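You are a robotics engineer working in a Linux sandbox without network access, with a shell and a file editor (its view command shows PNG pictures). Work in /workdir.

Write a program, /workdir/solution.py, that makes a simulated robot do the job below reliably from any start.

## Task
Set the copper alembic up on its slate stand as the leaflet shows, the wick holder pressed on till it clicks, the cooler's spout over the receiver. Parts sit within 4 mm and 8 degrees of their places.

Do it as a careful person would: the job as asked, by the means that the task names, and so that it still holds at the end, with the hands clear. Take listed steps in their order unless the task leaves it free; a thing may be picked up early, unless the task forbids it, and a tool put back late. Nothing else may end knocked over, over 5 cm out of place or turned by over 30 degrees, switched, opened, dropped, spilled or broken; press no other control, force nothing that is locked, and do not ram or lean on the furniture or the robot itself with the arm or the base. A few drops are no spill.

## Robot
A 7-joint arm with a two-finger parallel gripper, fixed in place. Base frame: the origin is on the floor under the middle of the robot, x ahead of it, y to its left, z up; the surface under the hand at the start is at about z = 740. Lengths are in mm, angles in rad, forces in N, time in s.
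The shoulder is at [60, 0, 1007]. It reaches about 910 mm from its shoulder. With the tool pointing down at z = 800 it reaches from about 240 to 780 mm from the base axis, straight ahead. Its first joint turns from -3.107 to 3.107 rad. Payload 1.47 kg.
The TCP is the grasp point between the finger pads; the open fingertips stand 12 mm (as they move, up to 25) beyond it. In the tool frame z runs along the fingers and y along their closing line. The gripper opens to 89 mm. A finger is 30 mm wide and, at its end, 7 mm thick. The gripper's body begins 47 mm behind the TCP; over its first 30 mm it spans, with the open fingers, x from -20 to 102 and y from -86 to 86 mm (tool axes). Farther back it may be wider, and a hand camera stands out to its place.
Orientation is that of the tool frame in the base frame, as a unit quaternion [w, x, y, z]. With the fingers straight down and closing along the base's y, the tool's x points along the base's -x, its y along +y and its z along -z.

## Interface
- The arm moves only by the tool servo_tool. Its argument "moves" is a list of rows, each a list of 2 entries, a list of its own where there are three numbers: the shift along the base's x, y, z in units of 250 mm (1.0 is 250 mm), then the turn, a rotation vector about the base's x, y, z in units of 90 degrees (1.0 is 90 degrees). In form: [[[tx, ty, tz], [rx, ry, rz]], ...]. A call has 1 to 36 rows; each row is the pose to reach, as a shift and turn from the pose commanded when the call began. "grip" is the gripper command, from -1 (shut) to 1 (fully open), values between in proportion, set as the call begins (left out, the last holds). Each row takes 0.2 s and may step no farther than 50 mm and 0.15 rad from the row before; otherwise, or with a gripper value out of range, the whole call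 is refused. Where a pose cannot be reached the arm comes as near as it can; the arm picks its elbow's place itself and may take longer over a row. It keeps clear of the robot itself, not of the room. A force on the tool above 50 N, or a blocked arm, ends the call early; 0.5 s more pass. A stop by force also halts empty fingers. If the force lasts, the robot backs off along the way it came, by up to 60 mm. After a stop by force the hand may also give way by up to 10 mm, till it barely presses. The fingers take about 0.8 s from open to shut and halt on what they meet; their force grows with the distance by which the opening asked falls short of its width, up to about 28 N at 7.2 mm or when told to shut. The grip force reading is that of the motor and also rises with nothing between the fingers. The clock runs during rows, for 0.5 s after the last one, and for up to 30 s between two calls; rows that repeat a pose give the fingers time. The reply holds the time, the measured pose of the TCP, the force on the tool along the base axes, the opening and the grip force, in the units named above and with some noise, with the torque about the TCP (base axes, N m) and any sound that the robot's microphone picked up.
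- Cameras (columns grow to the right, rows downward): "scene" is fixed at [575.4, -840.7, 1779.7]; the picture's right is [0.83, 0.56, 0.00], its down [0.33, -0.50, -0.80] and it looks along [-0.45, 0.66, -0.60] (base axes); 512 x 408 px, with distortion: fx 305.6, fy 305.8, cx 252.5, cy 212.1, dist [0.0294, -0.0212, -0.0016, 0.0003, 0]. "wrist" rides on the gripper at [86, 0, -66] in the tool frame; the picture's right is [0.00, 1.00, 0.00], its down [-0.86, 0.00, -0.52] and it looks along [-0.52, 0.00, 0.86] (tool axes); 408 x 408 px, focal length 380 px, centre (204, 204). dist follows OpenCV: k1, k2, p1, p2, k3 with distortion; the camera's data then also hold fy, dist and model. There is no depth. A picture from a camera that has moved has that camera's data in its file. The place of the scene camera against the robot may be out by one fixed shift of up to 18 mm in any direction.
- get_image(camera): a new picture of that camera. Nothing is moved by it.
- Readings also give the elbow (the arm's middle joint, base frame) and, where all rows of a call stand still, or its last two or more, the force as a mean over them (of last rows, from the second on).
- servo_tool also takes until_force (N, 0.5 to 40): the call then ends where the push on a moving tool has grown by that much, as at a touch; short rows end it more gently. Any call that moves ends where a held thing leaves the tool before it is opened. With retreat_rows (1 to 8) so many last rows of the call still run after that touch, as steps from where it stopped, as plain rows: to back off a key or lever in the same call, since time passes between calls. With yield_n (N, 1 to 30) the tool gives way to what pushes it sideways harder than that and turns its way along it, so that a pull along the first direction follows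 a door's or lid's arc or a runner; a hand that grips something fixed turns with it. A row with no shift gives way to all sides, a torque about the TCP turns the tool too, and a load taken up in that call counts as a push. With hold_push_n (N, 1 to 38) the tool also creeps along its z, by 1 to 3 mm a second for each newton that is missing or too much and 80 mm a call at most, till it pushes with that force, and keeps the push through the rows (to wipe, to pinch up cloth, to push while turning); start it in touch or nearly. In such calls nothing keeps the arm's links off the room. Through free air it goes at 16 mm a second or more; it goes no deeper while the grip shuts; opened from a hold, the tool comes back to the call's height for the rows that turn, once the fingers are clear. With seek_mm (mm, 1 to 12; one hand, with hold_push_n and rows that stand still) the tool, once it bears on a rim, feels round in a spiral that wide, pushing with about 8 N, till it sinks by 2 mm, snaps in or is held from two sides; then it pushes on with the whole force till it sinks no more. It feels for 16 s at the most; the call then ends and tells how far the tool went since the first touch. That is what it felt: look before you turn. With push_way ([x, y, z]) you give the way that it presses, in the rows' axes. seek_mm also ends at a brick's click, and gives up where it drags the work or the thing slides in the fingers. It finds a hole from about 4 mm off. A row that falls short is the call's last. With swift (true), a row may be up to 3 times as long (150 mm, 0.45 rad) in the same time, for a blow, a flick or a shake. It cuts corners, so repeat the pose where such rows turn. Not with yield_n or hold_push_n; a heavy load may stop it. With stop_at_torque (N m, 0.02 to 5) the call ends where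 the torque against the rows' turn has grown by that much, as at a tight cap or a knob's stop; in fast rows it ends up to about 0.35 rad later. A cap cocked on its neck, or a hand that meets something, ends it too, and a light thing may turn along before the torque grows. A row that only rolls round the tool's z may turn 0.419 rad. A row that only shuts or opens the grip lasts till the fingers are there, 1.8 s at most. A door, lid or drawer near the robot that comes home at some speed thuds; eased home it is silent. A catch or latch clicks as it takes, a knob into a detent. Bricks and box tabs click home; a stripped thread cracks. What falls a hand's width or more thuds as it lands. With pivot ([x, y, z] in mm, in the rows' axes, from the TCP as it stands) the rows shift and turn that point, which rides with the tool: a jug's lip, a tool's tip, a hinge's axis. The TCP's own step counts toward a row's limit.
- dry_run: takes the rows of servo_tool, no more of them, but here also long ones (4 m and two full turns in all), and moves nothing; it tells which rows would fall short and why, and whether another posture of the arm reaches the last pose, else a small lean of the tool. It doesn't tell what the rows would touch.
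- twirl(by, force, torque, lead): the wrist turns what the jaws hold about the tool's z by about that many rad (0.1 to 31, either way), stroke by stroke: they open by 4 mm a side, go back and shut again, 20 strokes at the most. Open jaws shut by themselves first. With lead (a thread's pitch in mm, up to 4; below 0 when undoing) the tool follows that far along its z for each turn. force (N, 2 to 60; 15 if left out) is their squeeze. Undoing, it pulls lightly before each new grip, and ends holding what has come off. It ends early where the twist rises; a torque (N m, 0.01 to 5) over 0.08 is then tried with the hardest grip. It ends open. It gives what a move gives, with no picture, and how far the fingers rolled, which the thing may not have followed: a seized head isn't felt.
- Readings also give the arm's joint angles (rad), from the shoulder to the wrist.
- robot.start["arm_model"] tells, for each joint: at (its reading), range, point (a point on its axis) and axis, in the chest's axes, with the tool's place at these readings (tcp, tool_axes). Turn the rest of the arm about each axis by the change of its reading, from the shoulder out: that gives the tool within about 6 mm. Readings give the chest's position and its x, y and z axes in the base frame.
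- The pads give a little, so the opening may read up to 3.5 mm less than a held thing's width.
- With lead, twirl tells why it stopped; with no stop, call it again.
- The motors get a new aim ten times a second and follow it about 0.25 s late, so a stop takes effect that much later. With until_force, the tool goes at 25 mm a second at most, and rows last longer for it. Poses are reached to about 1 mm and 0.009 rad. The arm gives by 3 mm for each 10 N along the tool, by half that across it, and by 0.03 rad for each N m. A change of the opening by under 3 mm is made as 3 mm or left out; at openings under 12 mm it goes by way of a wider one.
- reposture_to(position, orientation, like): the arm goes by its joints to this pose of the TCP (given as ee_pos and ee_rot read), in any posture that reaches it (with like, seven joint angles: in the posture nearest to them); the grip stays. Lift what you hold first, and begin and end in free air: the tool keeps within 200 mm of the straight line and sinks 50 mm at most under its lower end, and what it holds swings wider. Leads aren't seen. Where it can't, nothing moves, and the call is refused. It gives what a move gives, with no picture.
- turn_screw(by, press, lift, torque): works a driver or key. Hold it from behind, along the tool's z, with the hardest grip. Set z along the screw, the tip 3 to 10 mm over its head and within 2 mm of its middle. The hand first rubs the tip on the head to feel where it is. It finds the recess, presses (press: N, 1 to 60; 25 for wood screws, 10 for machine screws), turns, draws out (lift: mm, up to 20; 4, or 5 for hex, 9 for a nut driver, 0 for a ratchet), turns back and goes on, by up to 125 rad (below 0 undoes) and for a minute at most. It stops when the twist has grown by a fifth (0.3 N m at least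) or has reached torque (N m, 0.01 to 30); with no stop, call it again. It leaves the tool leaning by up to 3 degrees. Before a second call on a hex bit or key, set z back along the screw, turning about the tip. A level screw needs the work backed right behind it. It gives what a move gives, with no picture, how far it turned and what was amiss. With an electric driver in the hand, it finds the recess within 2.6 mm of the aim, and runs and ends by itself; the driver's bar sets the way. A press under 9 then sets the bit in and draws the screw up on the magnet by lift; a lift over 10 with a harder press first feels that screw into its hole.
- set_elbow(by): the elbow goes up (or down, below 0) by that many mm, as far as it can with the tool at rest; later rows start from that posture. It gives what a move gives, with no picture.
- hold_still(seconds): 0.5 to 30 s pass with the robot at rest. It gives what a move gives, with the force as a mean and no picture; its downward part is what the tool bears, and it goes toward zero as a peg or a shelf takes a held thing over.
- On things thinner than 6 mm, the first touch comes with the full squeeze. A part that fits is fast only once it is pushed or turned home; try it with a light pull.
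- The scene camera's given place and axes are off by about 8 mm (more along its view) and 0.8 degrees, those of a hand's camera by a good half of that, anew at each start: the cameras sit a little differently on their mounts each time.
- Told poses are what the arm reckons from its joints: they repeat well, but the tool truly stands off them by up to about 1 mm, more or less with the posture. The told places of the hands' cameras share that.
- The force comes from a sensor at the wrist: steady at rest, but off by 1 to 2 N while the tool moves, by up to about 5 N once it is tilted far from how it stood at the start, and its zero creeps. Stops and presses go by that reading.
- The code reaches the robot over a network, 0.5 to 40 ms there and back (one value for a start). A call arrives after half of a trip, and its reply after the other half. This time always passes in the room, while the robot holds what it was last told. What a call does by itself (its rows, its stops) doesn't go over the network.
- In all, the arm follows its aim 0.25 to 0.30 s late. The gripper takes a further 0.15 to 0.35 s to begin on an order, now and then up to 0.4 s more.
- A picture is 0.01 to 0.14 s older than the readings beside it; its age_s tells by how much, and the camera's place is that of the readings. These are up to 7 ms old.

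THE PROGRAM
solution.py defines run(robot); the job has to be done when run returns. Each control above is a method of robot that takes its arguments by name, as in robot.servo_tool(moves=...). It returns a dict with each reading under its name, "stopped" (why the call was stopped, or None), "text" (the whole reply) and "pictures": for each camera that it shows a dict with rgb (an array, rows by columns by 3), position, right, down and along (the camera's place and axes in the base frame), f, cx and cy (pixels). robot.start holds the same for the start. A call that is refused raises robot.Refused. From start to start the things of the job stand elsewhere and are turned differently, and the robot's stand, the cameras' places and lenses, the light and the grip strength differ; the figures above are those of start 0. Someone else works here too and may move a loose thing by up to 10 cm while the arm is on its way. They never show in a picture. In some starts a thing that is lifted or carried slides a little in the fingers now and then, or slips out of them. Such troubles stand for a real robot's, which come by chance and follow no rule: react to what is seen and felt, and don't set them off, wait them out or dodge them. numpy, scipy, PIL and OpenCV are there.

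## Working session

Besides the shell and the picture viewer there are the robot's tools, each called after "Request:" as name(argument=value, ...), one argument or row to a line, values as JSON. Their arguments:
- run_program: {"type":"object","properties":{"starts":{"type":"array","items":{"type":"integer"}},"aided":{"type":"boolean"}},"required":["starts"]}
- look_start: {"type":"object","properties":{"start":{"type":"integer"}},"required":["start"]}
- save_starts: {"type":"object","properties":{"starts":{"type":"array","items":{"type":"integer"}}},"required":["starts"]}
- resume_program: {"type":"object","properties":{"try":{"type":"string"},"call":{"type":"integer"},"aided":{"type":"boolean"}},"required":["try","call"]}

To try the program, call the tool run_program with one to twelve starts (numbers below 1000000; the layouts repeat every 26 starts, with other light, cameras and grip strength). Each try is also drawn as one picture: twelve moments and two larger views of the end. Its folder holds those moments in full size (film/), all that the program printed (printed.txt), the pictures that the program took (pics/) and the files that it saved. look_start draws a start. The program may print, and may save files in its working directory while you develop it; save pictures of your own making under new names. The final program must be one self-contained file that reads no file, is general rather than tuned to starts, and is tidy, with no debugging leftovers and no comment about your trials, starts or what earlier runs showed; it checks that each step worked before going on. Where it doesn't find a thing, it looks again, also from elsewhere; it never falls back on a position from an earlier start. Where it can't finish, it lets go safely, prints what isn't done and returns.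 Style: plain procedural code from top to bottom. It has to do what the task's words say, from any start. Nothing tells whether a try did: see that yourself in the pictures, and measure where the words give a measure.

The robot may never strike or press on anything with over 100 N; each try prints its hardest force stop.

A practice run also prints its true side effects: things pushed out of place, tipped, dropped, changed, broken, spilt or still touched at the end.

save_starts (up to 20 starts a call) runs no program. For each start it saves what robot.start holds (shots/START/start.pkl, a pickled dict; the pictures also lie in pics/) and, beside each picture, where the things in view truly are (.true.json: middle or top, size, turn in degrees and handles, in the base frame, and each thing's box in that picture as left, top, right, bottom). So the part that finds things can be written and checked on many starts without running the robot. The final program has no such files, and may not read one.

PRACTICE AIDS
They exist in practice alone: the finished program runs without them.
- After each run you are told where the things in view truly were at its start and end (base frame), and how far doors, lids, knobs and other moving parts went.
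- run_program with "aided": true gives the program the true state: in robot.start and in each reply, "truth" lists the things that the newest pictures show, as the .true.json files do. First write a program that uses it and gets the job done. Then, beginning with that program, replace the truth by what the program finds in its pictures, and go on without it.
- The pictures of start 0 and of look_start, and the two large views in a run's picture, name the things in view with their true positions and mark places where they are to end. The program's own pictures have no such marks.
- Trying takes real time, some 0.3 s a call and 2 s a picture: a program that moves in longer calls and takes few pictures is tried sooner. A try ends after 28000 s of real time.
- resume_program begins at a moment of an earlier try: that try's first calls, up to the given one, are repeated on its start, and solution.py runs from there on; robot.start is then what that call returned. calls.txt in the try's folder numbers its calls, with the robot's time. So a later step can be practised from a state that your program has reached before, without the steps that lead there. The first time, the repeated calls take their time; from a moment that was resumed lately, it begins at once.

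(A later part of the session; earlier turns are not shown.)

```bash
cd /workdir && cat src/10_head.py src/20_shapes.py src/25_models.py
```

```text
"""Sets the copper alembic up on its slate stand, part by part, in the order of the leaflet.

Everything is found with the wrist camera by fitting the parts' known shapes to the edges in
its pictures. Lengths are in mm; poses are 4 x 4 matrices in the base frame.
"""
import functools
from types import SimpleNamespace

import cv2
import numpy as np
from scipy import ndimage
from scipy.spatial import cKDTree
from scipy.spatial.transform import Rotation

UP = np.array([0.0, 0.0, 1.0])
TABLE_Z = 740.0
BOARD_THICKNESS = 12.0
FULL_OPENING = 88.8
STRAIGHT_ELBOW = 0.6
STANDOFF = 55.0
HOVER = 24.0
LIKELY = 0.65
COLOURS = ["copper", "brass", "bluish", "busy", "black"]

job = SimpleNamespace()


class Trouble(Exception):
    """A step did not work out; the message says which."""


class Slipped(Trouble):
    """The fingers have lost the part."""


# ---------------------------------------------------------------- poses

def unit(v):
    return v / (np.linalg.norm(v, axis=-1, keepdims=True) + 1e-12)


def pose(place=(0, 0, 0), turn=(0, 0, 0)):
    """Pose, or stack of poses, from places and rotation vectors."""
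    place, turn = np.broadcast_arrays(np.asarray(place, float), np.asarray(turn, float))
    T = np.zeros(place.shape[:-1] + (4, 4))
    T[..., :3, :3] = Rotation.from_rotvec(turn.reshape(-1, 3).copy()).as_matrix().reshape(T[..., :3, :3].shape)
    T[..., :3, 3] = place
    T[..., 3, 3] = 1
    return T


def carry(T, points):
    """Points of a frame, expressed in the frame that T is given in."""
    points = np.asarray(points, float)
    moved = points @ np.swapaxes(T[..., :3, :3], -1, -2)
    return moved + (T[..., :3, 3] if points.ndim == 1 or T.ndim == 2 else T[..., None, :3, 3])


def shifted(T, by):
    T = T.copy()
    T[..., :3, 3] += by
    return T


def nudged(T, step, pivot):
    """T shifted by step[:3] and turned by step[3:] about the pivot."""
    return pose(pivot + step[:3], step[3:]) @ shifted(T, -pivot)


def turn_between(A, B):
    """Rotation vector, in base axes, that takes pose A's axes to B's."""
    return Rotation.from_matrix(B[..., :3, :3] @ np.swapaxes(A[..., :3, :3], -1, -2)).as_rotvec()


def angle_between(a, b):
    return np.arccos(np.clip((unit(a) * unit(b)).sum(-1), -1, 1))


def tilt_of(T):
    return np.degrees(angle_between(T[..., :3, 2], UP))


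def heading_of(T):
    return np.arctan2(T[..., 1, 0], T[..., 0, 0])


def leaning(lean, heading):
    """Rotation vectors that tip the vertical by lean toward the compass direction heading."""
    lean, heading = np.broadcast_arrays(lean, heading)
    return np.stack([-np.sin(heading) * lean, np.cos(heading) * lean, 0.0 * lean], -1)


def spins(count):
    """Turns about the z axis, evenly spread round the circle."""
    return pose(turn=np.arange(count)[:, None] * 2 * np.pi / count * UP)


def combinations(*ranges):
    return [a.ravel() for a in np.meshgrid(*ranges, indexing="ij")]


# ---------------------------------------------------------------- shapes

def piece(kind, **fields):
    empty = np.zeros((0, 3))
    blank = dict(skin=None, crease=empty, crease_way=empty, crease_normal=empty)
    return SimpleNamespace(kind=kind, **{**blank, **fields})


def gap_map(section):
    """Distance from a turned piece, its hollows filled, by radius and height in half millimetres."""
    filled = np.maximum.accumulate(section[:, ::-1], axis=1)[:, ::-1]
    filled = np.pad(filled, ((160, 160), (0, 160))) > 0
    return (ndimage.distance_transform_edt(~filled) - ndimage.distance_transform_edt(filled))[::2, ::2] / 4


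def turned(outline, at=(0, 0, 0)):
    """A lathe-turned piece. Its outline runs (radius, height) outward from the foot, up and back in;
    a word in it names the material from there on."""
    corners, materials = [], []
    for entry in outline:
        if isinstance(entry, str):
            material = entry
        else:
            corners.append(entry)
            materials.append(material)
    corners, materials = np.array(corners, float), np.array(materials[1:])
    ways = np.diff(corners, axis=0)
    normals = unit(ways[:, ::-1] * [1, -1])
    sharp = (angle_between(normals[:-1], normals[1:]) > 0.55) | (materials[:-1] != materials[1:])
    blend = np.r_[normals[:1], unit(normals[:-1] + normals[1:]), normals[-1:]]
    is_crease = np.r_[True, sharp, True]
    rows, smooth = [], []
    for i, way in enumerate(ways):
        count = int(np.ceil(np.linalg.norm(way) / 2.2))
        share = (np.arange(count)[:, None] + 0.5) / count
        first, last = (normals[i] if is_crease[j] else blend[j] for j in (i, i + 1))
        rows.append(np.c_[corners[i] + share * way, unit(first + share * (last - first))])
        smooth += [True] * (count - 1) + [not is_crease[i + 1]]
    rows = np.concatenate(rows)

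    def spun(flat, count):
        turn = np.arange(count) * 2 * np.pi / count
        r, z = np.broadcast_arrays(flat[..., :1], flat[..., 1:] + 0 * turn)
        return np.stack([r * np.cos(turn), r * np.sin(turn), z], -1)

    circles = [(corners[i], blend[i], max(16, int(2.2 * corners[i, 0])))
               for i in np.flatnonzero(is_crease & (corners[:, 0] > 1))]
    section = np.zeros((int(corners[:, 1].max() * 4) + 3, int(corners[:, 0].max() * 4) + 3), np.uint8)
    cv2.fillPoly(section, [np.rint(corners * 4).astype(np.int32)], 1)
    around = 48 if corners[:, 0].max() > 12 else 24
    return piece("turned", at=np.array(at, float), corners=corners, section=section, materials=materials,
                 gaps=gap_map(section), skin=spun(rows[:, :2], around) + at, skin_normal=spun(rows[:, 2:], around),
                 smooth=np.array(smooth[:-1]),
                 crease=np.concatenate([spun(c, n) for c, _, n in circles]) + at,
                 crease_way=np.concatenate([np.cross(UP, spun(np.array([1.0, 0]), n)) for _, _, n in circles]),
                 crease_normal=np.concatenate([spun(b, n) for _, b, n in circles]))


def tube(material, radius, path):
    """A thin tube along a path of (x, z) points."""
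    path = np.array(path, float)
    run = np.r_[0, np.cumsum(np.linalg.norm(np.diff(path, axis=0), axis=1))]
    at = np.linspace(1, run[-1] - 1, int(run[-1] / 2))
    centres = np.c_[np.interp(at, run, path[:, 0]), 0 * at, np.interp(at, run, path[:, 1])]
    across = np.cross(unit(np.gradient(centres, axis=0)), [0, 1, 0])
    turn = np.arange(16)[:, None] * np.pi / 8
    normals = across[:, None] * np.cos(turn) + np.sin(turn) * [0, 1, 0]
    return piece("tube", centres=centres, radius=radius, skin=centres[:, None] + radius * normals, skin_normal=normals,
                 smooth=np.zeros(len(at) - 1, bool), material=material, tree=cKDTree(centres))


def slab(low, high):
    """A box, seen by its top and bottom edges."""
    low, high = np.array(low, float), np.array(high, float)
    points, ways, normals = [], [], []
    for long, side, level in zip(*combinations([0, 1], [0, 1], [0, 1])):
        line = np.tile([low, high][level], (int((high - low)[long] / 5), 1))
        line[:, long] = np.linspace(low[long] + 3, high[long] - 3, len(line))
        line[:, 1 - long] = [low, high][side][1 - long]
        points.append(line)
        ways.append(0 * line + np.eye(3)[long])
        normals.append(0 * line + unit(np.eye(3)[1 - long] * (2 * side - 1) + UP))
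    return piece("slab", low=low, high=high, crease=np.concatenate(points), crease_way=np.concatenate(ways),
                 crease_normal=np.concatenate(normals))


def surface_dots(shape, count):
    """Evenly spread dots on the outside of a piece, its mouths capped: places, normals, materials, area of each."""
    if shape.kind == "tube":
        rows = np.linspace(0, len(shape.skin) - 1, count // 2).astype(int)
        columns = 7 * np.arange(len(rows)) % 16
        area = 4 * np.pi * shape.radius * len(shape.skin) / len(rows)
        return shape.skin[rows, columns], shape.skin_normal[rows, columns], [shape.material] * len(rows), area
    heights = shape.corners[:, 1]
    last = heights.argmax()
    first = np.flatnonzero(heights[:last] == heights.min())[-1]
    corners = np.r_[[[0, heights.min()]], shape.corners[first:last + 1], [[0, heights.max()]]]
    materials = shape.materials[np.clip(np.arange(first - 1, last + 1), 0, last - 1)]
    fine = np.linspace(0, len(corners) - 1, 50 * (len(corners) - 1) + 1)
    r, z = (np.interp(fine, np.arange(len(corners)), corners[:, k]) for k in (0, 1))
    areas = np.cumsum(np.pi * (r[1:] + r[:-1]) * np.hypot(np.diff(r), np.diff(z)))
    at = np.searchsorted(areas, (np.arange(count) + 0.5) / count * areas[-1])
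    turn = np.arange(count) * 2.39996
    outward = np.c_[np.cos(turn), np.sin(turn), 0 * turn]
    normals = unit(outward * np.diff(z)[at, None] - UP * np.diff(r)[at, None])
    return shape.at + outward * r[at, None] + UP * z[at, None], normals, materials[at // 50], areas[-1] / count


def model(*pieces, **fields):
    """A rigid thing made of pieces, with dots on its surface and the ball that holds it."""
    dots, normals, materials, areas = [], [], [], []
    for shape in pieces:
        if shape.kind == "slab":
            found = np.stack(combinations(*zip(shape.low, shape.high)), 1), np.zeros((8, 3)), ["plain"] * 8, 0.0
        else:
            found = surface_dots(shape, 260 if shape is pieces[0] else 50)
        for collected, new in zip((dots, normals, materials), found):
            collected.append(new)
        areas += [found[3]] * len(found[0])
    dots = np.concatenate(dots)
    middle = UP * (dots[:, 2].min() + dots[:, 2].max()) / 2
    looks = ["busy" if m in ("steel", "glass") else m for m in np.concatenate(materials)]
    colours = np.array([COLOURS.index(look) if look in COLOURS else -1 for look in looks])
    return SimpleNamespace(pieces=pieces, dots=dots, normals=np.concatenate(normals), areas=np.array(areas),
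                           colours=colours, colour=np.bincount(colours + 1, minlength=2)[1:].argmax(), middle=middle,
                           size=np.linalg.norm(dots - middle, axis=1).max() + 1, **fields)


def gap_to(shape, points):
    """Distance of points (model frame) from a piece; below zero inside it."""
    if shape.kind == "slab":
        over = np.maximum(shape.low - points, points - shape.high)
        return np.linalg.norm(np.maximum(over, 0), axis=1) + np.minimum(over.max(1), 0)
    if shape.kind == "tube":
        return shape.tree.query(points)[0] - shape.radius
    local = points - shape.at
    cell = np.c_[2 * local[:, 2] + 80.5, 2 * np.hypot(local[:, 0], local[:, 1]) + 0.5]
    within = np.clip(cell, 0, np.array(shape.gaps.shape) - 1)
    return shape.gaps[tuple(within.astype(int).T)] + np.abs(cell - within).max(1) / 3


def is_inside(shape, points):
    if shape.kind == "slab":
        return ((points > shape.low) & (points < shape.high)).all(-1)
    local = points - shape.at
    rows, columns = shape.section.shape
    r = np.minimum(np.hypot(local[..., 0], local[..., 1]) * 4 + 0.5, columns - 1).astype(int)
    z = np.clip(local[..., 2] * 4 + 0.5, -1, rows - 1).astype(int)
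    return shape.section[z, r] > 0


def is_hidden(thing, points, eye):
    """Which points (model frame) the model's own solid hides from the eye."""
    hidden = np.zeros(len(points), bool)
    rays = unit(eye - points)
    for shape in thing.pieces:
        if shape.kind == "tube":
            continue
        if shape.kind == "slab":
            centre, size = (shape.low + shape.high) / 2, np.linalg.norm(shape.high - shape.low) / 2
            steps = np.array([1.5, 4, 9, 20, 45])
        else:
            radius, height = shape.corners.max(0)
            foot = shape.corners[:, 1].min()
            centre, size = shape.at + UP * (height + foot) / 2, np.hypot(radius, (height - foot) / 2)
            steps = np.arange(0, 2 * size, 1.4)
        nearest = ((centre - points) * rays).sum(1)
        miss = np.linalg.norm(centre - points - nearest[:, None] * rays, axis=1)
        test = np.flatnonzero((miss < size) & (nearest > -size) & ~hidden)
        begin = np.maximum(nearest[test] - size, 0)[:, None]
        samples = points[test, None] + (begin + steps)[..., None] * rays[test, None]
        hidden[test] = is_inside(shape, samples).any(1)
    return hidden


def visible_edges(thing, eye):
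    """Points on the creases and outlines that the eye (model frame) sees, each with the normal
    of the plane through the eye that touches the edge there."""
    points, planes, normals = [], [], []
    for shape in thing.pieces:
        across = unit(np.cross(shape.crease_way, shape.crease - eye))
        points.append(shape.crease)
        planes.append(across * np.where((across * shape.crease_normal).sum(1, keepdims=True) < 0, -1, 1))
        normals.append(shape.crease_normal)
        if shape.skin is None:
            continue
        facing = ((eye - shape.skin) * shape.skin_normal).sum(2)
        for axis in (0, 1):
            beside = np.roll(facing, -1, axis)
            flips = facing * beside < 0
            if axis == 0:
                flips &= np.r_[shape.smooth, False][:, None]
            i, j = np.nonzero(flips)
            k, m = (i + 1, j) if axis == 0 else (i, (j + 1) % facing.shape[1])
            share = (facing[i, j] / (facing[i, j] - beside[i, j]))[:, None]
            normal = unit(shape.skin_normal[i, j] * (1 - share) + shape.skin_normal[k, m] * share)
            points.append(shape.skin[i, j] * (1 - share) + shape.skin[k, m] * share)
            planes.append(normal)
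            normals.append(normal)
    points, planes, normals = (np.concatenate(a) for a in (points, planes, normals))
    seen = ~is_hidden(thing, points + 0.5 * normals, eye)
    return points[seen], planes[seen]


# ---------------------------------------------------------------- the kit

SLATE = 17.5


def ring(inner, outer, top, chamfer, along):
    return turned(["brass", (inner, SLATE), (outer, SLATE), (outer, top), (inner + chamfer, top),
                   (inner, top - chamfer), (inner, SLATE)], (along, 0, 0))


def pipe_end(along, level):
    return turned(["brass", (0, 0), (3, 0), (4, 1.5), (4, 13), (6.9, 13), (6.9, 18.3), (4.8, 18.3)], (along, 0, level))


def post(along, top):
    return turned(["wood", (0, 0), (10.9, 0), (10.9, top), (0, top)], (along, 95, 0))


STAND = model(
    slab((-139.6, -54.6, 1), (139.6, 54.6, SLATE)),
    ring(21, 24.6, 24, 1.2, -85), ring(29.5, 34.1, 27, 2, -85), ring(19.2, 22.6, 26, 1.2, 105),
    turned(["brass", (0, SLATE), (22, SLATE), (22, 23.8), (10.9, 23.8), (10.9, 80.3), (34, 80.3), (34, 99), (31.8, 99),
            (29.7, 97), (29.7, 85.3), (0, 85.3)], (45, 0, 0)))
BOARD = model(slab((-340, -150, -12), (340, 130, 0)))
WICK_REST = turned(["wood", (7.8, 0), (14, 0), (14, 12), (7.8, 12), (7.8, 0)], (-100, -105, 0))
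POSTS = model(post(-60, 86.3), post(70, 16.3), WICK_REST)
PIPE_ON_BOARD = pose([5, 95, 3.3])
LEAFLET = model(slab((-210, 0, -40), (210, 297, 0)))
LEAFLET_SLOPE = np.radians(63)

# The parts, in the leaflet's order. A part's origin is the middle of its foot; zones are the stretches
# (radius, from height, to height) where the fingers may take it; it rests on a base at the given place,
# which it enters by depth.
PARTS = {
    "burner": model(
        turned(["bluish", (0, 0), (20, 0), (20, 17.5), (10.1, 23.9), "glass", (10.1, 31.9), (7.3, 31.9), (7.3, 23.9),
                (0, 23.9)]),
        zones=[(20, 1, 17.5), (11, 24, 32)], base="stand", place=(-85, 0, SLATE), depth=7),
    "wick holder": model(
        turned(["brass", (0, 0), (5.7, 0), (6.5, 0.8), (6.5, 8), (11, 8), (11, 15.8), (10, 16.8), (2.7, 16.8),
                "cotton", (2.7, 23.3), (0, 23.3)]),
        zones=[(11, 8, 16)], base="burner", place=(0, 0, 24), depth=8),
    "stove": model(
        turned(["black", (25.4, 0), (28.1, 0), (28.1, 64), (26.8, 64), (25.4, 62.6), (25.4, 0)]),
        zones=[(28, 2, 64)], base="stand", place=(-85, 0, SLATE), depth=10),
    "boiler": model(
        turned(["copper", (0, 0), (23.5, 0), (25, 1.6), (25, 6), (31, 6), (37.2, 14), (40.3, 22), (41.9, 30),
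                (41.6, 38), (39.7, 46), (35.5, 54), (29.2, 60), (22.9, 64.2), (22.9, 82), (22.2, 82), (20.5, 80.3),
                (20.5, 64), (0, 64)]),
        zones=[(23, 64.5, 82)], base="stove", place=(0, 0, 58), depth=6),
    "column": model(
        turned(["copper", (0, 0), (18.1, 0), (19.5, 1.4), (19.5, 10), "brass", (24.9, 10), (24.9, 14), (22.9, 14),
                "copper", (22.9, 58), (21.8, 58), (20.3, 56.5), (20.3, 18), (0, 18)]),
        zones=[(23, 14.5, 58)], base="boiler", place=(0, 0, 72), depth=10),
    "herb insert": model(
        turned(["steel", (0, 0), (18.1, 0), (19.1, 1), (19.1, 22.1), (18, 22.1), "bluish", (18, 23.3), (2.4, 23.3),
                "steel", (2.4, 40), (6.5, 40), (6.5, 51), (5.5, 52), (0, 52)]),
        zones=[(6.5, 40, 51.5), (19, 1, 22)], base="column", place=(0, 0, 18), depth=40),
    "dome": model(
        turned(["copper", (0, 30), (16.7, 22), (16.7, 0), (18.3, 0), (19.7, 1.4), (19.7, 9), (22.9, 9), (27.1, 15),
                (28.1, 21), (28.1, 27), (25.7, 33), (21.7, 39), (15.3, 45), (10.2, 49), (8.1, 51.8), "brass",
                (8.1, 65.9), (6.6, 65.9), (4.6, 63.9), (4.6, 51.8), (0, 51.8)]),
        zones=[(8, 52, 66), (28, 19, 28)], base="column", place=(0, 0, 49), depth=9),
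    "receiver": model(
        turned(["glass", (0, 0), (18.1, 0), (18.1, 20.1), "bluish", (18.1, 32), "glass", (18.1, 50), (15.5, 50),
                (15.5, 3), (0, 3)]),
        zones=[(18, 2, 50)], base="stand", place=(105, 0, SLATE), depth=9),
    "cooler": model(
        turned(["copper", (0, 0), (28, 0), (29, 1), (29, 74), (27.5, 74), (26.1, 72.5), (26.1, 4.2), (0, 4.2)]),
        tube("brass", 2.8, [(29, 9.5), (52, 7.2), (57.7, 2.7)]),
        zones=[(29, 25, 74)], base="stand", place=(45, 0, 85.3), depth=14),
    "coil": model(
        turned(["copper", (0, 0), (23.5, 0), (24.5, 1), (24.5, 4.1), (24.3, 7), (24.3, 58), (23.3, 60), (21.3, 61),
                (18.3, 58), (4.9, 58), (4.9, 82.2), "brass", (8.1, 82.2), (8.1, 104.1), (6.6, 104.1), (4.6, 102.1),
                (4.6, 88), (0, 88)]),
        zones=[(8, 82.5, 104)], base="cooler", place=(0, 0, 4.2), depth=70),
    "pipe": model(
        tube("copper", 4.8, [(-65, 88), (-65, 105.3), (-62, 113.6), (-53.1, 117.6), (-30.3, 117.6), (58, 66.6),
                             (62.9, 61), (65, 55), (65, 18)]),
        pipe_end(-65, 70), pipe_end(65, 0),
        zones=[], base="coil", place=(-65, 0, 91), depth=13),
}
SPOUT = model(PARTS["cooler"].pieces[1])
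THINGS = {"stand": STAND, "board": BOARD, "posts": POSTS, "leaflet": LEAFLET, **PARTS}
KEYED = ("cooler", "pipe")
ROUND_PARTS = [name for name in PARTS if name != "pipe"]
LOOKALIKES = [("copper", ["boiler", "column", "dome", "cooler", "coil"]), ("black", ["stove"]),
              ("bluish", ["burner", "herb insert", "receiver"]), ("brass", ["wick holder"]), ("busy", ROUND_PARTS)]
```

```bash
cd /workdir && cat src/30_see.py src/35_find.py
```

```text
# ---------------------------------------------------------------- pictures

def told_pose(picture):
    axes = np.c_[picture["right"], picture["down"], picture["along"]]
    return pose(picture["position"], Rotation.from_matrix(axes).as_rotvec())


def make_view(picture):
    """A wrist picture with its colour gradients and the pose that the tool had."""
    rgb = picture["rgb"].astype(np.float32) / 255
    tool = told_pose(picture) @ np.linalg.inv(job.mount)
    tool[:3, 3] = job.tool[:3, 3]
    mix = np.array([[0.33, 0.33, 0.33], [2.0, -2.0, 0], [0.75, 0.75, -1.5]], np.float32)
    channels = cv2.GaussianBlur(rgb @ mix.T, (0, 0), 0.7)
    level = cv2.GaussianBlur(channels[..., 0], (0, 0), 4)[..., None] + 0.08
    view = SimpleNamespace(rgb=rgb, f=picture["f"], middle=np.array([picture["cx"], picture["cy"]]) - 0.5,
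                           across=cv2.Scharr(channels, -1, 1, 0) / (32 * level),
                           downward=cv2.Scharr(channels, -1, 0, 1) / (32 * level),
                           tool=tool, opening=job.opening)
    view.open = open_pixels(view)
    return view


def camera_of(view):
    return view.tool @ job.mount @ job.mount_error


def project(view, points):
    """Pixel places and depths of points."""
    camera = camera_of(view)
    local = (points - camera[:3, 3]) @ camera[:3, :3]
    depth = np.maximum(local[..., 2], 1)
    return view.middle + view.f * local[..., :2] / depth[..., None], depth


def sample(image, pixels):
    flat = pixels.reshape(-1, 2).astype(np.float32)
    padded = np.resize(flat, (len(flat) // 512 + 1, 512, 2)) if len(flat) else np.zeros((1, 1, 2), np.float32)
    values = cv2.remap(image, padded, None, cv2.INTER_LINEAR)
    return values.reshape((-1,) + image.shape[2:])[:len(flat)].reshape(pixels.shape[:-1] + image.shape[2:])


def open_pixels(view):
    """1 where the picture shows the room, 0 on the fingers and along its border."""
    mask = np.zeros(view.rgb.shape[:2], np.uint8)
    mask[3:-3, 3:-3] = 1
    tip, half = fingertip(view.opening), view.opening / 2
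    for side in (-1, 1):
        for thick, ahead, behind in ((8, 1, 14), (15, -11, 60)):
            corners = np.stack(combinations([-17, 17], side * np.array([half - 1.2, half + thick]),
                                            [tip + ahead, tip - behind]), 1)
            pixels = project(view, carry(view.tool, corners))[0]
            cv2.fillConvexPoly(mask, cv2.convexHull(np.rint(pixels).astype(np.int32)), 0)
    return mask


def edge_strength(across, downward, nx, ny):
    """From 0 to 1, how clearly the colour gradients show an edge with the normal (nx, ny)."""
    crossing, lengthwise = across * nx + downward * ny, across * ny - downward * nx
    crossing, lengthwise = (np.sqrt(np.einsum("...c,...c->...", g, g)) for g in (crossing, lengthwise))
    strength = np.maximum(crossing - 0.7 * lengthwise, 0)
    return strength / (strength + 0.06)


def edge_evidence(thing, T, view, others, reach, most=260):
    """For the model's edge points in a view: the edge strength along each point's normal, in half
    pixels up to reach either way, and how many pixels a shift of each point moves its edge."""
    camera = camera_of(view)
    eye = camera[:3, 3]
    points, planes = visible_edges(thing, carry(np.linalg.inv(T), eye))
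    every = np.linspace(0, len(points) - 1, min(most, len(points))).astype(int)
    points, planes = carry(T, points[every]), planes[every] @ T[:3, :3].T
    pixels, depth = project(view, points)
    keep = sample(view.open, pixels) > 0
    for other, at in others:
        back = np.linalg.inv(at)
        keep[keep] = ~is_hidden(other, carry(back, points[keep] + 0.7 * planes[keep]), carry(back, eye))
    points, planes, pixels, depth = points[keep], planes[keep], pixels[keep], depth[keep]
    flat = planes @ camera[:3, :2]
    normals = unit(flat)
    probes = pixels[:, None] + np.arange(-2 * reach, 2 * reach + 1)[:, None] / 2 * normals[:, None]
    nx, ny = (normals[:, None, k, None].astype(np.float32) for k in (0, 1))
    strength = edge_strength(sample(view.across, probes), sample(view.downward, probes), nx, ny)
    gain = planes * (view.f / depth / np.linalg.norm(flat, axis=1))[:, None]
    return SimpleNamespace(points=points, gain=gain, strength=strength, pixels=pixels, normals=normals)


def rigid_gain(evidence, pivot):
    """Pixels by which each edge moves for a small shift and turn about the pivot."""
    return np.c_[evidence.gain, np.cross(evidence.points - pivot, evidence.gain)]


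def nearest_peaks(strength, spread):
    """Offset in pixels and strength of the likeliest edge along each normal."""
    middle = strength.shape[1] // 2
    before, here, after = strength[:, :-2], strength[:, 1:-1], strength[:, 2:]
    offsets = (np.arange(1, 2 * middle) - middle) / 2
    merit = here * ((here >= before) & (here > after)) * np.exp(-0.5 * (offsets / spread) ** 2)
    rows, best = np.arange(len(here)), merit.argmax(1)
    a, b, c = before[rows, best], here[rows, best], after[rows, best]
    return offsets[best] + np.clip((c - a) / (2 * np.maximum(2 * b - a - c, 1e-6)), -0.5, 0.5) / 2, merit[rows, best]


def best_guess(strength, gain, spread, start):
    """The step, within about spread of start, that lays the edges on the strongest gradients."""
    random = np.random.default_rng(0)
    middle = strength.shape[1] // 2
    rows = np.arange(len(strength))[:, None] * strength.shape[1]
    mean, covariance = start, np.diag(spread ** 2)
    for blur in (4.0, 3.0, 2.0, 1.5, 1.0, 0.7):
        soft = cv2.GaussianBlur(strength, (0, 0), sigmaX=blur, sigmaY=0.01)
        soft -= soft.mean(1, keepdims=True)
        soft[:, [0, -1]] = 0
        steps = random.multivariate_normal(mean, covariance, 300, method="eigh")
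        steps[0] = mean
        columns = np.clip(2 * gain @ steps.T + middle + 0.5, 0, 2 * middle).astype(int)
        merit = soft.ravel()[rows + columns].mean(0) - 0.002 * (((steps - start) / spread) ** 2).sum(1)
        elite = steps[np.argsort(-merit)[:25]]
        mean, covariance = elite[:8].mean(0), 1.2 * np.cov(elite.T) + np.diag((0.04 * spread) ** 2)
    return mean


def least_squares(strength, gain, spread, start, width):
    """The step that best lays the edges on their nearest peaks, held loosely to start."""
    offsets, merit = nearest_peaks(strength, width)
    step = np.zeros(len(spread))
    for _ in range(4):
        weights = merit / (1 + ((offsets - gain @ step) / (0.45 * width)) ** 2) ** 2 * 0.5
        step = np.linalg.solve(gain.T @ (gain * weights[:, None]) + np.diag(spread ** -2.0),
                               gain.T @ (weights * offsets) + start / spread ** 2)
    return step


def edge_support(strength):
    """How much stronger the gradient is on the model's edges than beside them."""
    middle = strength.shape[1] // 2
    if len(strength) < 15:
        return 0.0
    return float((strength[:, middle - 1:middle + 2].max(1) - 0.6 * strength.mean(1)).mean())


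def fit(thing, T, views, spread, others=(), axes=None, about=None, rounds=(10, 6, -2, -1.5, -1.2)):
    """Fits a model's pose to the edges in the views. The pose may change by about spread (three
    shifts, three turns, along the given axes and about the given point of the model). A round is a search
    so many pixels wide or, when negative, a fine adjustment. Returns the pose and its edge support."""
    about = thing.middle if about is None else about
    start, spread = T, np.maximum(np.array(spread, float), 1e-5)
    basis = np.kron(np.eye(2), np.eye(3) if axes is None else axes)
    for k, width in enumerate(rounds):
        pivot = carry(T, about)
        evidence = [edge_evidence(thing, T, view, others, max(width, 4), 140 if width > 0 else 320) for view in views]
        strength = np.concatenate([e.strength for e in evidence])
        if len(strength) < 15:
            return T, 0.0
        gain = np.concatenate([rigid_gain(e, pivot) for e in evidence]) @ basis
        if width > 0:
            step = best_guess(strength, gain, spread * (1 if k == 0 else 0.5), np.zeros(6))
        else:
            home = np.r_[carry(start, about) - pivot, turn_between(T, start)] @ basis
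            step = least_squares(strength, gain, spread, home, -width)
        T = nudged(T, basis @ step, pivot)
    return T, edge_support(np.concatenate([edge_evidence(thing, T, view, others, 4).strength for view in views]))


def calibrate(sightings, rounds):
    """Fits the camera's seat on the hand together with the poses of things that stood still, each given as
    (model, pose, views, spread). Returns their poses."""
    poses = [T for _, T, _, _ in sightings]
    spread = np.maximum(np.concatenate([[4, 4, 9, 0.008, 0.008, 0.008]] + [s[3] for s in sightings]), 1e-4)
    for k, width in enumerate(rounds):
        strength, gain, home = [], [], np.zeros(len(spread))
        for n, (thing, start, views, _) in enumerate(sightings):
            pivot, own = carry(poses[n], thing.middle), slice(6 * n + 6, 6 * n + 12)
            home[own] = np.r_[carry(start, thing.middle) - pivot, turn_between(poses[n], start)]
            for view in views:
                evidence = edge_evidence(thing, poses[n], view, (), max(width, 4), 150 if width > 0 else 500)
                camera = camera_of(view)
                rows = np.zeros((len(evidence.points), len(spread)))
                rows[:, :6] = -rigid_gain(evidence, camera[:3, 3]) @ np.kron(np.eye(2), camera[:3, :3])
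                rows[:, own] = rigid_gain(evidence, pivot)
                strength.append(evidence.strength)
                gain.append(rows)
        strength, gain = np.concatenate(strength), np.concatenate(gain)
        if width > 0:
            step = best_guess(strength, gain, spread * 0.7 ** k, 0 * home)
        else:
            home[:6] = -np.r_[job.mount_error[:3, 3], turn_between(np.eye(4), job.mount_error)]
            step = least_squares(strength, gain, spread, home, -width)
        job.mount_error = job.mount_error @ pose(step[:3], step[3:6])
        poses = [nudged(T, step[6 * n + 6:6 * n + 12], carry(T, sightings[n][0].middle)) for n, T in enumerate(poses)]
    return poses
# ---------------------------------------------------------------- finding things

def others_than(*names):
    """The things, as (model, pose), whose places are known."""
    return [(THINGS[name], T) for name, T in job.poses.items() if name not in names]


def hiders(name):
    """The known things that may stand between the camera and the named one."""
    return others_than(name, "board", "leaflet")


def soft_step(value, width):
    return np.clip(value / width, -1, 1)


def colour_maps(view):
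    """For each of COLOURS, from -1 to 1, how much each pixel looks like it; the slate counts as grey."""
    rgb = cv2.GaussianBlur(view.rgb, (0, 0), 0.6)
    level = np.log(rgb / job.slate_colour + 0.12)
    red, yellow, light = level[..., 0] - level[..., 1], level[..., 1] - level[..., 2], level.mean(2)
    coppery = red - 0.45 * yellow
    busy = cv2.GaussianBlur(np.sqrt((view.across ** 2 + view.downward ** 2).sum(2)), (0, 0), 2)
    busy = cv2.morphologyEx(busy - np.median(busy), cv2.MORPH_CLOSE, np.ones((13, 13), np.uint8))
    busy = cv2.morphologyEx(busy, cv2.MORPH_OPEN, np.ones((9, 9), np.uint8))
    glare = np.where(rgb[..., 1] > 0.92, 0, -1)
    maps = [np.maximum(glare, np.minimum(soft_step(coppery - 0.12, 0.06), soft_step(red - 0.27, 0.06))),
            np.maximum(glare, np.minimum(soft_step(0.2 - coppery, 0.06), soft_step(yellow - 0.5, 0.08))),
            soft_step(-yellow - 0.03, 0.17).clip(-0.4),
            soft_step(busy - 0.045, 0.03).clip(-0.5) / 2,
            np.minimum(soft_step(-0.4 - light, 0.15), soft_step(0.4 - red, 0.06)).clip(-0.4)]
    return (np.stack(maps, -1) * view.open[..., None]).astype(np.float16)


def edge_maps(view):
    """For eight directions of the edge normal: how much stronger such an edge is near each pixel than around it."""
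    maps = []
    for turn in np.arange(8) * np.pi / 8:
        strength = edge_strength(view.across, view.downward, float(np.cos(turn)), float(np.sin(turn))) * view.open
        maps.append(cv2.GaussianBlur(strength, (0, 0), 1.3) - 0.7 * cv2.GaussianBlur(strength, (0, 0), 6))
    return np.stack(maps, -1).astype(np.float16)


def fill_hull(mask, view, points):
    pixels, depth = project(view, points.reshape(-1, 3))
    if depth.min() > 20:
        cv2.fillConvexPoly(mask, cv2.convexHull(np.rint(pixels).astype(np.int32)), 1)


def blank_out(views, things):
    """Takes the pixels that the things explain out of the views' colour maps."""
    for view in views:
        covered, slate = np.zeros((2,) + view.open.shape, np.uint8)
        for thing, T in things:
            pixel, depth = project(view, carry(T, thing.middle))
            if np.abs(pixel - view.middle).max() > 260 + 1.5 * view.f * thing.size / depth or thing is BOARD:
                continue
            for shape in thing.pieces:
                if shape.kind == "slab":
                    corners = carry(T, np.stack(combinations(*zip(shape.low - 2, shape.high + 2)), 1))
                    fill_hull(slate if thing is STAND else covered, view, corners)
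                    continue
                for row in range(0, len(shape.skin) - 1, 3):
                    fill_hull(covered, view, carry(T, shape.skin[row:row + 4]))
        view.colours[cv2.dilate(covered, np.ones((3, 3), np.uint8)) > 0] = 0
        bluish = view.colours[..., COLOURS.index("bluish")]
        bluish[(slate > 0) & (bluish > 0) & (bluish < 0.95)] = 0


def looked_up(maps, view, points, channels):
    pixels = np.clip(project(view, points)[0] + 0.5, 0, len(maps) - 1).astype(int)
    return maps[pixels[..., 1], pixels[..., 0], channels].astype(np.float32)


def colour_match(thing, poses, views, every=1):
    """For each pose: the area over which the thing's colours are seen where it would show them, less the
    area where they are not, as a share of its usual area."""
    used = np.flatnonzero(thing.colours >= 0)[::every]
    colours = thing.colours[used]
    weights = thing.areas[used] * np.where(colours == thing.colour, 1, 2)
    dots = carry(poses, thing.dots[used])
    area, looks = np.zeros((2, len(poses)))
    for view in views:
        toward = unit(camera_of(view)[:3, 3] - carry(poses, thing.middle))
        facing = np.maximum(np.einsum("hi,hij->hj", toward, poses[:, :3, :3]) @ thing.normals[used].T, 0) * weights
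        values = looked_up(view.colours, view, dots, colours)
        area += (facing * values).sum(1)
        looks += 0.3 + 0.7 * (values != 0).mean(1)
    return 4 * area / (looks * weights.sum())


@functools.cache
def outline_table(name):
    """A round part's edge points and their normals, as seen from 31 angles off its axis."""
    thing = model(PARTS[name].pieces[0])
    table = []
    for angle in np.linspace(0.02, np.pi - 0.02, 31):
        edges = np.hstack(visible_edges(thing, thing.middle + 330 * np.array([np.sin(angle), 0, np.cos(angle)])))
        table.append(edges[np.linspace(0, len(edges) - 1, 70).astype(int)])
    return np.array(table)


def edge_match(name, poses, views):
    """For each pose: how well a round part's edges lie on edges of the views."""
    total = np.zeros(len(poses))
    for view in views:
        camera = camera_of(view)
        toward = np.einsum("hi,hij->hj", unit(camera[:3, 3] - carry(poses, PARTS[name].middle)), poses[:, :3, :3])
        edges = outline_table(name)[np.rint(np.arccos(toward[:, 2]) * 30 / np.pi).astype(int)]
        facing = poses @ pose(turn=np.arctan2(toward[:, 1], toward[:, 0])[:, None] * UP)
        normals = edges[..., 3:] @ (np.swapaxes(facing[:, :3, :3], 1, 2) @ camera[:3, :2])
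        ways = np.rint(np.arctan2(normals[..., 1], normals[..., 0]) * 8 / np.pi).astype(int) % 8
        total += looked_up(view.edges, view, carry(facing, edges[..., :3]), ways).mean(1)
    return total / len(views)


def outline_contrast(thing, poses, views, margin):
    """For each pose: how much paler the pictures are just inside the top outline of a slab than just outside."""
    shape = thing.pieces[0]
    top = np.flatnonzero((shape.crease[:, 2] == shape.high[2]) & (shape.crease[:, 1] < 150))
    top = top[::len(top) // 28]
    outward = margin * unit(shape.crease_normal[top] * [1, 1, 0])
    inner, outer = carry(poses, shape.crease[top] - outward), carry(poses, shape.crease[top] + outward)
    total, count = np.zeros((2, len(poses)))
    for view in views:
        light = np.log(cv2.GaussianBlur(view.rgb, (0, 0), 1) + 0.03) @ np.array([1, -1, 1], np.float32)
        light = cv2.morphologyEx(light, cv2.MORPH_CLOSE, np.ones((5, 5), np.uint8))
        light[view.open == 0] = np.nan
        step = looked_up(light[..., None], view, inner, 0) - looked_up(light[..., None], view, outer, 0)
        total += np.nansum(step.clip(-0.25, 0.25), 1) / 0.25
        count += np.isfinite(step).sum(1)
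    return total / (count + 6 * np.sqrt(len(views)))


def find_slab(thing, poses, views, shade):
    """Of the poses and their neighbours, the one where a slab stands out most, darker (shade -1) or
    lighter (1) than what is round it; and how clearly it does, up to 1."""
    for margin in (14, 8, 4):
        contrast = shade * np.concatenate([outline_contrast(thing, some, views, margin)
                                           for some in np.array_split(poses, 1 + len(poses) // 5000)])
        best = poses[contrast.argmax()]
        x, y, turn = combinations(*[np.linspace(-margin, margin, 9)] * 3)
        poses = pose(best[:3, 3] + np.c_[x, y, 0 * x], turn[:, None] / thing.size * UP) @ shifted(best, -best[:3, 3])
    return best, contrast.max()


def ground_under(points):
    """Height of the table, board or slate under the points."""
    height = np.full(points.shape[:-1], job.table)
    for name in ("board", "stand"):
        local, shape = carry(np.linalg.inv(job.poses[name]), points)[..., :2], THINGS[name].pieces[0]
        height[((local > shape.low[:2]) & (local < shape.high[:2])).all(-1)] = job.poses[name][2, 3] + shape.high[2]
    return height


def resting_poses(thing, guesses):
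    """Poses on the ground from rows of: x and y of the middle, lift, and two components of the lean."""
    poses = pose(guesses[:, :3] * [1, 1, 0], np.c_[guesses[:, 3:], 0 * guesses[:, 0]]) @ pose(-thing.middle)
    dots = carry(poses, thing.dots[:260:3])
    return shifted(poses, ((ground_under(dots) - dots[..., 2]).max(1) + guesses[:, 2])[:, None] * UP)


def views_of(point, views, margin, most):
    """The nearest views that show the point well inside their open pixels, slanted ones first."""
    ranked = []
    for view in views:
        pixels, depth = project(view, point + margin * np.r_[np.eye(3), -np.eye(3)])
        share = sample(view.open, pixels).mean()
        steep = angle_between(camera_of(view)[:3, 3] - point, UP) < 0.3
        if share > 0.6 and depth.min() > 30:
            ranked.append((depth.mean() / share ** 2 * (1 + 0.4 * steep), len(ranked), view))
    return [view for _, _, view in sorted(ranked)[:most]]


def colour_spots(colour, views, centre, reach):
    """Places on the table, within reach of the centre, where the views agree on a patch of the colour."""
    x, y = np.meshgrid(np.arange(-540, 541, 5.0), np.arange(-225, 341, 5.0))
    ground = carry(job.poses["board"], np.c_[x.ravel(), y.ravel(), 0 * x.ravel()])
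    ground[:, 2] = ground_under(ground)
    votes, seen = np.zeros((2, 2, len(ground)))
    for view in views:
        maps = view.colours.astype(np.float32)
        found = cv2.medianBlur(maps[..., COLOURS.index(colour)].clip(0), 3)
        found = cv2.dilate(found, np.ones((11, 11), np.uint8)) if colour == "bluish" else found
        found = np.sqrt(cv2.GaussianBlur(found, (0, 0), 6))
        clear = cv2.GaussianBlur(np.abs(maps).max(2), (0, 0), 6)
        for k, height in enumerate((12, 28)):
            pixels = project(view, ground + height * UP)[0]
            votes[k] += sample(found, pixels)
            seen[k] += sample(clear, pixels)
    share = (votes / (seen + 1)).max(0).reshape(x.shape)
    share = cv2.GaussianBlur(share, (0, 0), 2) - cv2.GaussianBlur(share, (0, 0), 12)
    peaks = np.flatnonzero((share == ndimage.maximum_filter(share, 9)) & (share > 0.04))
    peaks = peaks[np.linalg.norm((ground[peaks] - centre)[:, :2], axis=1) < reach]
    peaks = peaks[distance_to(ground[peaks] + 20 * UP, others_than()) > 3]
    return ground[peaks[np.argsort(-share.ravel()[peaks])][:8]]


def likely_poses(name, spot, views):
    """Up to four differently turned resting poses near the spot that match the views best."""
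    thing = PARTS[name]
    leans = [(0, 0)] + [(lean, heading) for lean, count in ((26, 7), (58, 10), (90, 14), (118, 10))
                        for heading in np.arange(count) * 360 / count]
    leans = leaning(*np.radians(leans).T)[:, :2]
    i, x, y = combinations(np.arange(len(leans)), *[np.linspace(-1, 1, 5) * min(0.6 * thing.size, 20)] * 2)
    guesses = np.c_[spot[0] + x, spot[1] + y, 0 * x, leans[i]].reshape(len(leans), -1, 5)
    match = colour_match(thing, resting_poses(thing, guesses.reshape(-1, 5)), views, 3).reshape(len(leans), -1)
    if match.max() < 0.06:
        return []
    guesses, match = guesses[np.arange(len(leans)), match.argmax(1)], match.max(1)
    guesses, random = guesses[np.r_[0, 0, 1 + np.argsort(-match[1:])]], np.random.default_rng(0)
    for scale, kept in ((1.2, 30), (1.0, 24), (0.7, 14), (0.5, 10), (0.35, 8), (0.2, 8)):
        guesses = guesses[:kept]
        tries = guesses[:, None] + random.normal(size=(kept, 36, 5)) * [4.5, 4.5, 1, 0.15, 0.15] * scale
        tries[:, 0], tries[:2, :, 3:] = guesses, 0
        poses = resting_poses(thing, tries.reshape(-1, 5))
        match = edge_match(name, poses, views) + 0.2 * colour_match(thing, poses, views, 3).clip(max=0.9)
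        match = match.reshape(kept, -1) - 0.001 * tries[..., 2] ** 2 - (np.hypot(tries[..., 3], tries[..., 4]) > 2.4)
        order = np.r_[0, 1, 2 + np.argsort(-match[2:].max(1))]
        guesses, match = tries[order, match.argmax(1)[order]], match.max(1)[order]
    match[:2] *= 1.2
    chosen = []
    for T in resting_poses(thing, guesses[np.argsort(-match)][:(match > 0.7 * match.max()).sum()]):
        if all(angle_between(T[:3, 2], other[:3, 2]) > 0.15 for other in chosen):
            chosen.append(T)
    return chosen[:4]


def judge(name, T, views, spread, **options):
    """Fits a part's pose from T; returns it with its merit, which is about 1 where the part truly is."""
    thing = THINGS[name]
    T, support = fit(thing, T, views, spread, hiders(name), **options)
    return T, 2 * support + 0.25 * min(colour_match(thing, T[None], views)[0], 0.9)


def with_spout_found(T, views):
    """The cooler's pose turned about its axis to where the pictures show the spout."""
    poses = T @ spins(120)
    return poses[colour_match(SPOUT, poses, views).argmax()]


def offer(name, T, views):
    """(merit, name, pose) for a loose part near the pose T; one that stands upright is the likelier."""
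    upright = tilt_of(T) < 0.5
    lean = 0 if upright else 0.08
    spread = [2.5, 2.5, 2, lean, lean, 0.1 * (name == "cooler")]
    T, merit = judge(name, T, views, spread, axes=T[:3, :3], rounds=(7, -2, -1.5, -1.2))
    return merit + 0.05 * upright, name, T


def offers_at(spot, names, views):
    """(merit, name, pose) for those of the parts that may be at the spot."""
    views = views_of(spot + 20 * UP, views, 28, 4)
    offers = []
    for name in names if len(views) > 1 else ():
        for T in likely_poses(name, spot, views):
            offers.append(offer(name, with_spout_found(T, views) if name == "cooler" else T, views))
    return offers


def paint(views):
    """Works out the views' colour and edge maps, less what the known things explain."""
    for view in views:
        view.colours, view.edges = colour_maps(view), edge_maps(view)
    blank_out(views, others_than())


def find_parts(names, views, centre, reach):
    """Searches the views for the named parts around a centre pose and notes the poses of those it finds."""
    for name in names:
        job.poses.pop(name, None)
    paint(views)
    tried, offers = [], []
    for enough in (0.85, 0.75, LIKELY):
        for colour, group in LOOKALIKES[:4 if enough > 0.8 else 5]:
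            wanted = [name for name in group if name in names and name not in job.poses]
            for spot in colour_spots(colour, views, centre, reach) if wanted else ():
                new = [n for n in wanted if all(m != n or np.linalg.norm(spot - old) > 8 for m, old in tried)]
                tried += [(name, spot) for name in new]
                offers += offers_at(spot, new, views)
            for merit, name, T in sorted(offers, key=lambda offer: -offer[0]):
                if merit < enough or name in job.poses:
                    continue
                if (distance_to(carry(T, PARTS[name].dots), others_than()) < -4).mean() < 0.04:
                    job.poses[name] = T
                    blank_out(views, [(PARTS[name], T)])
```

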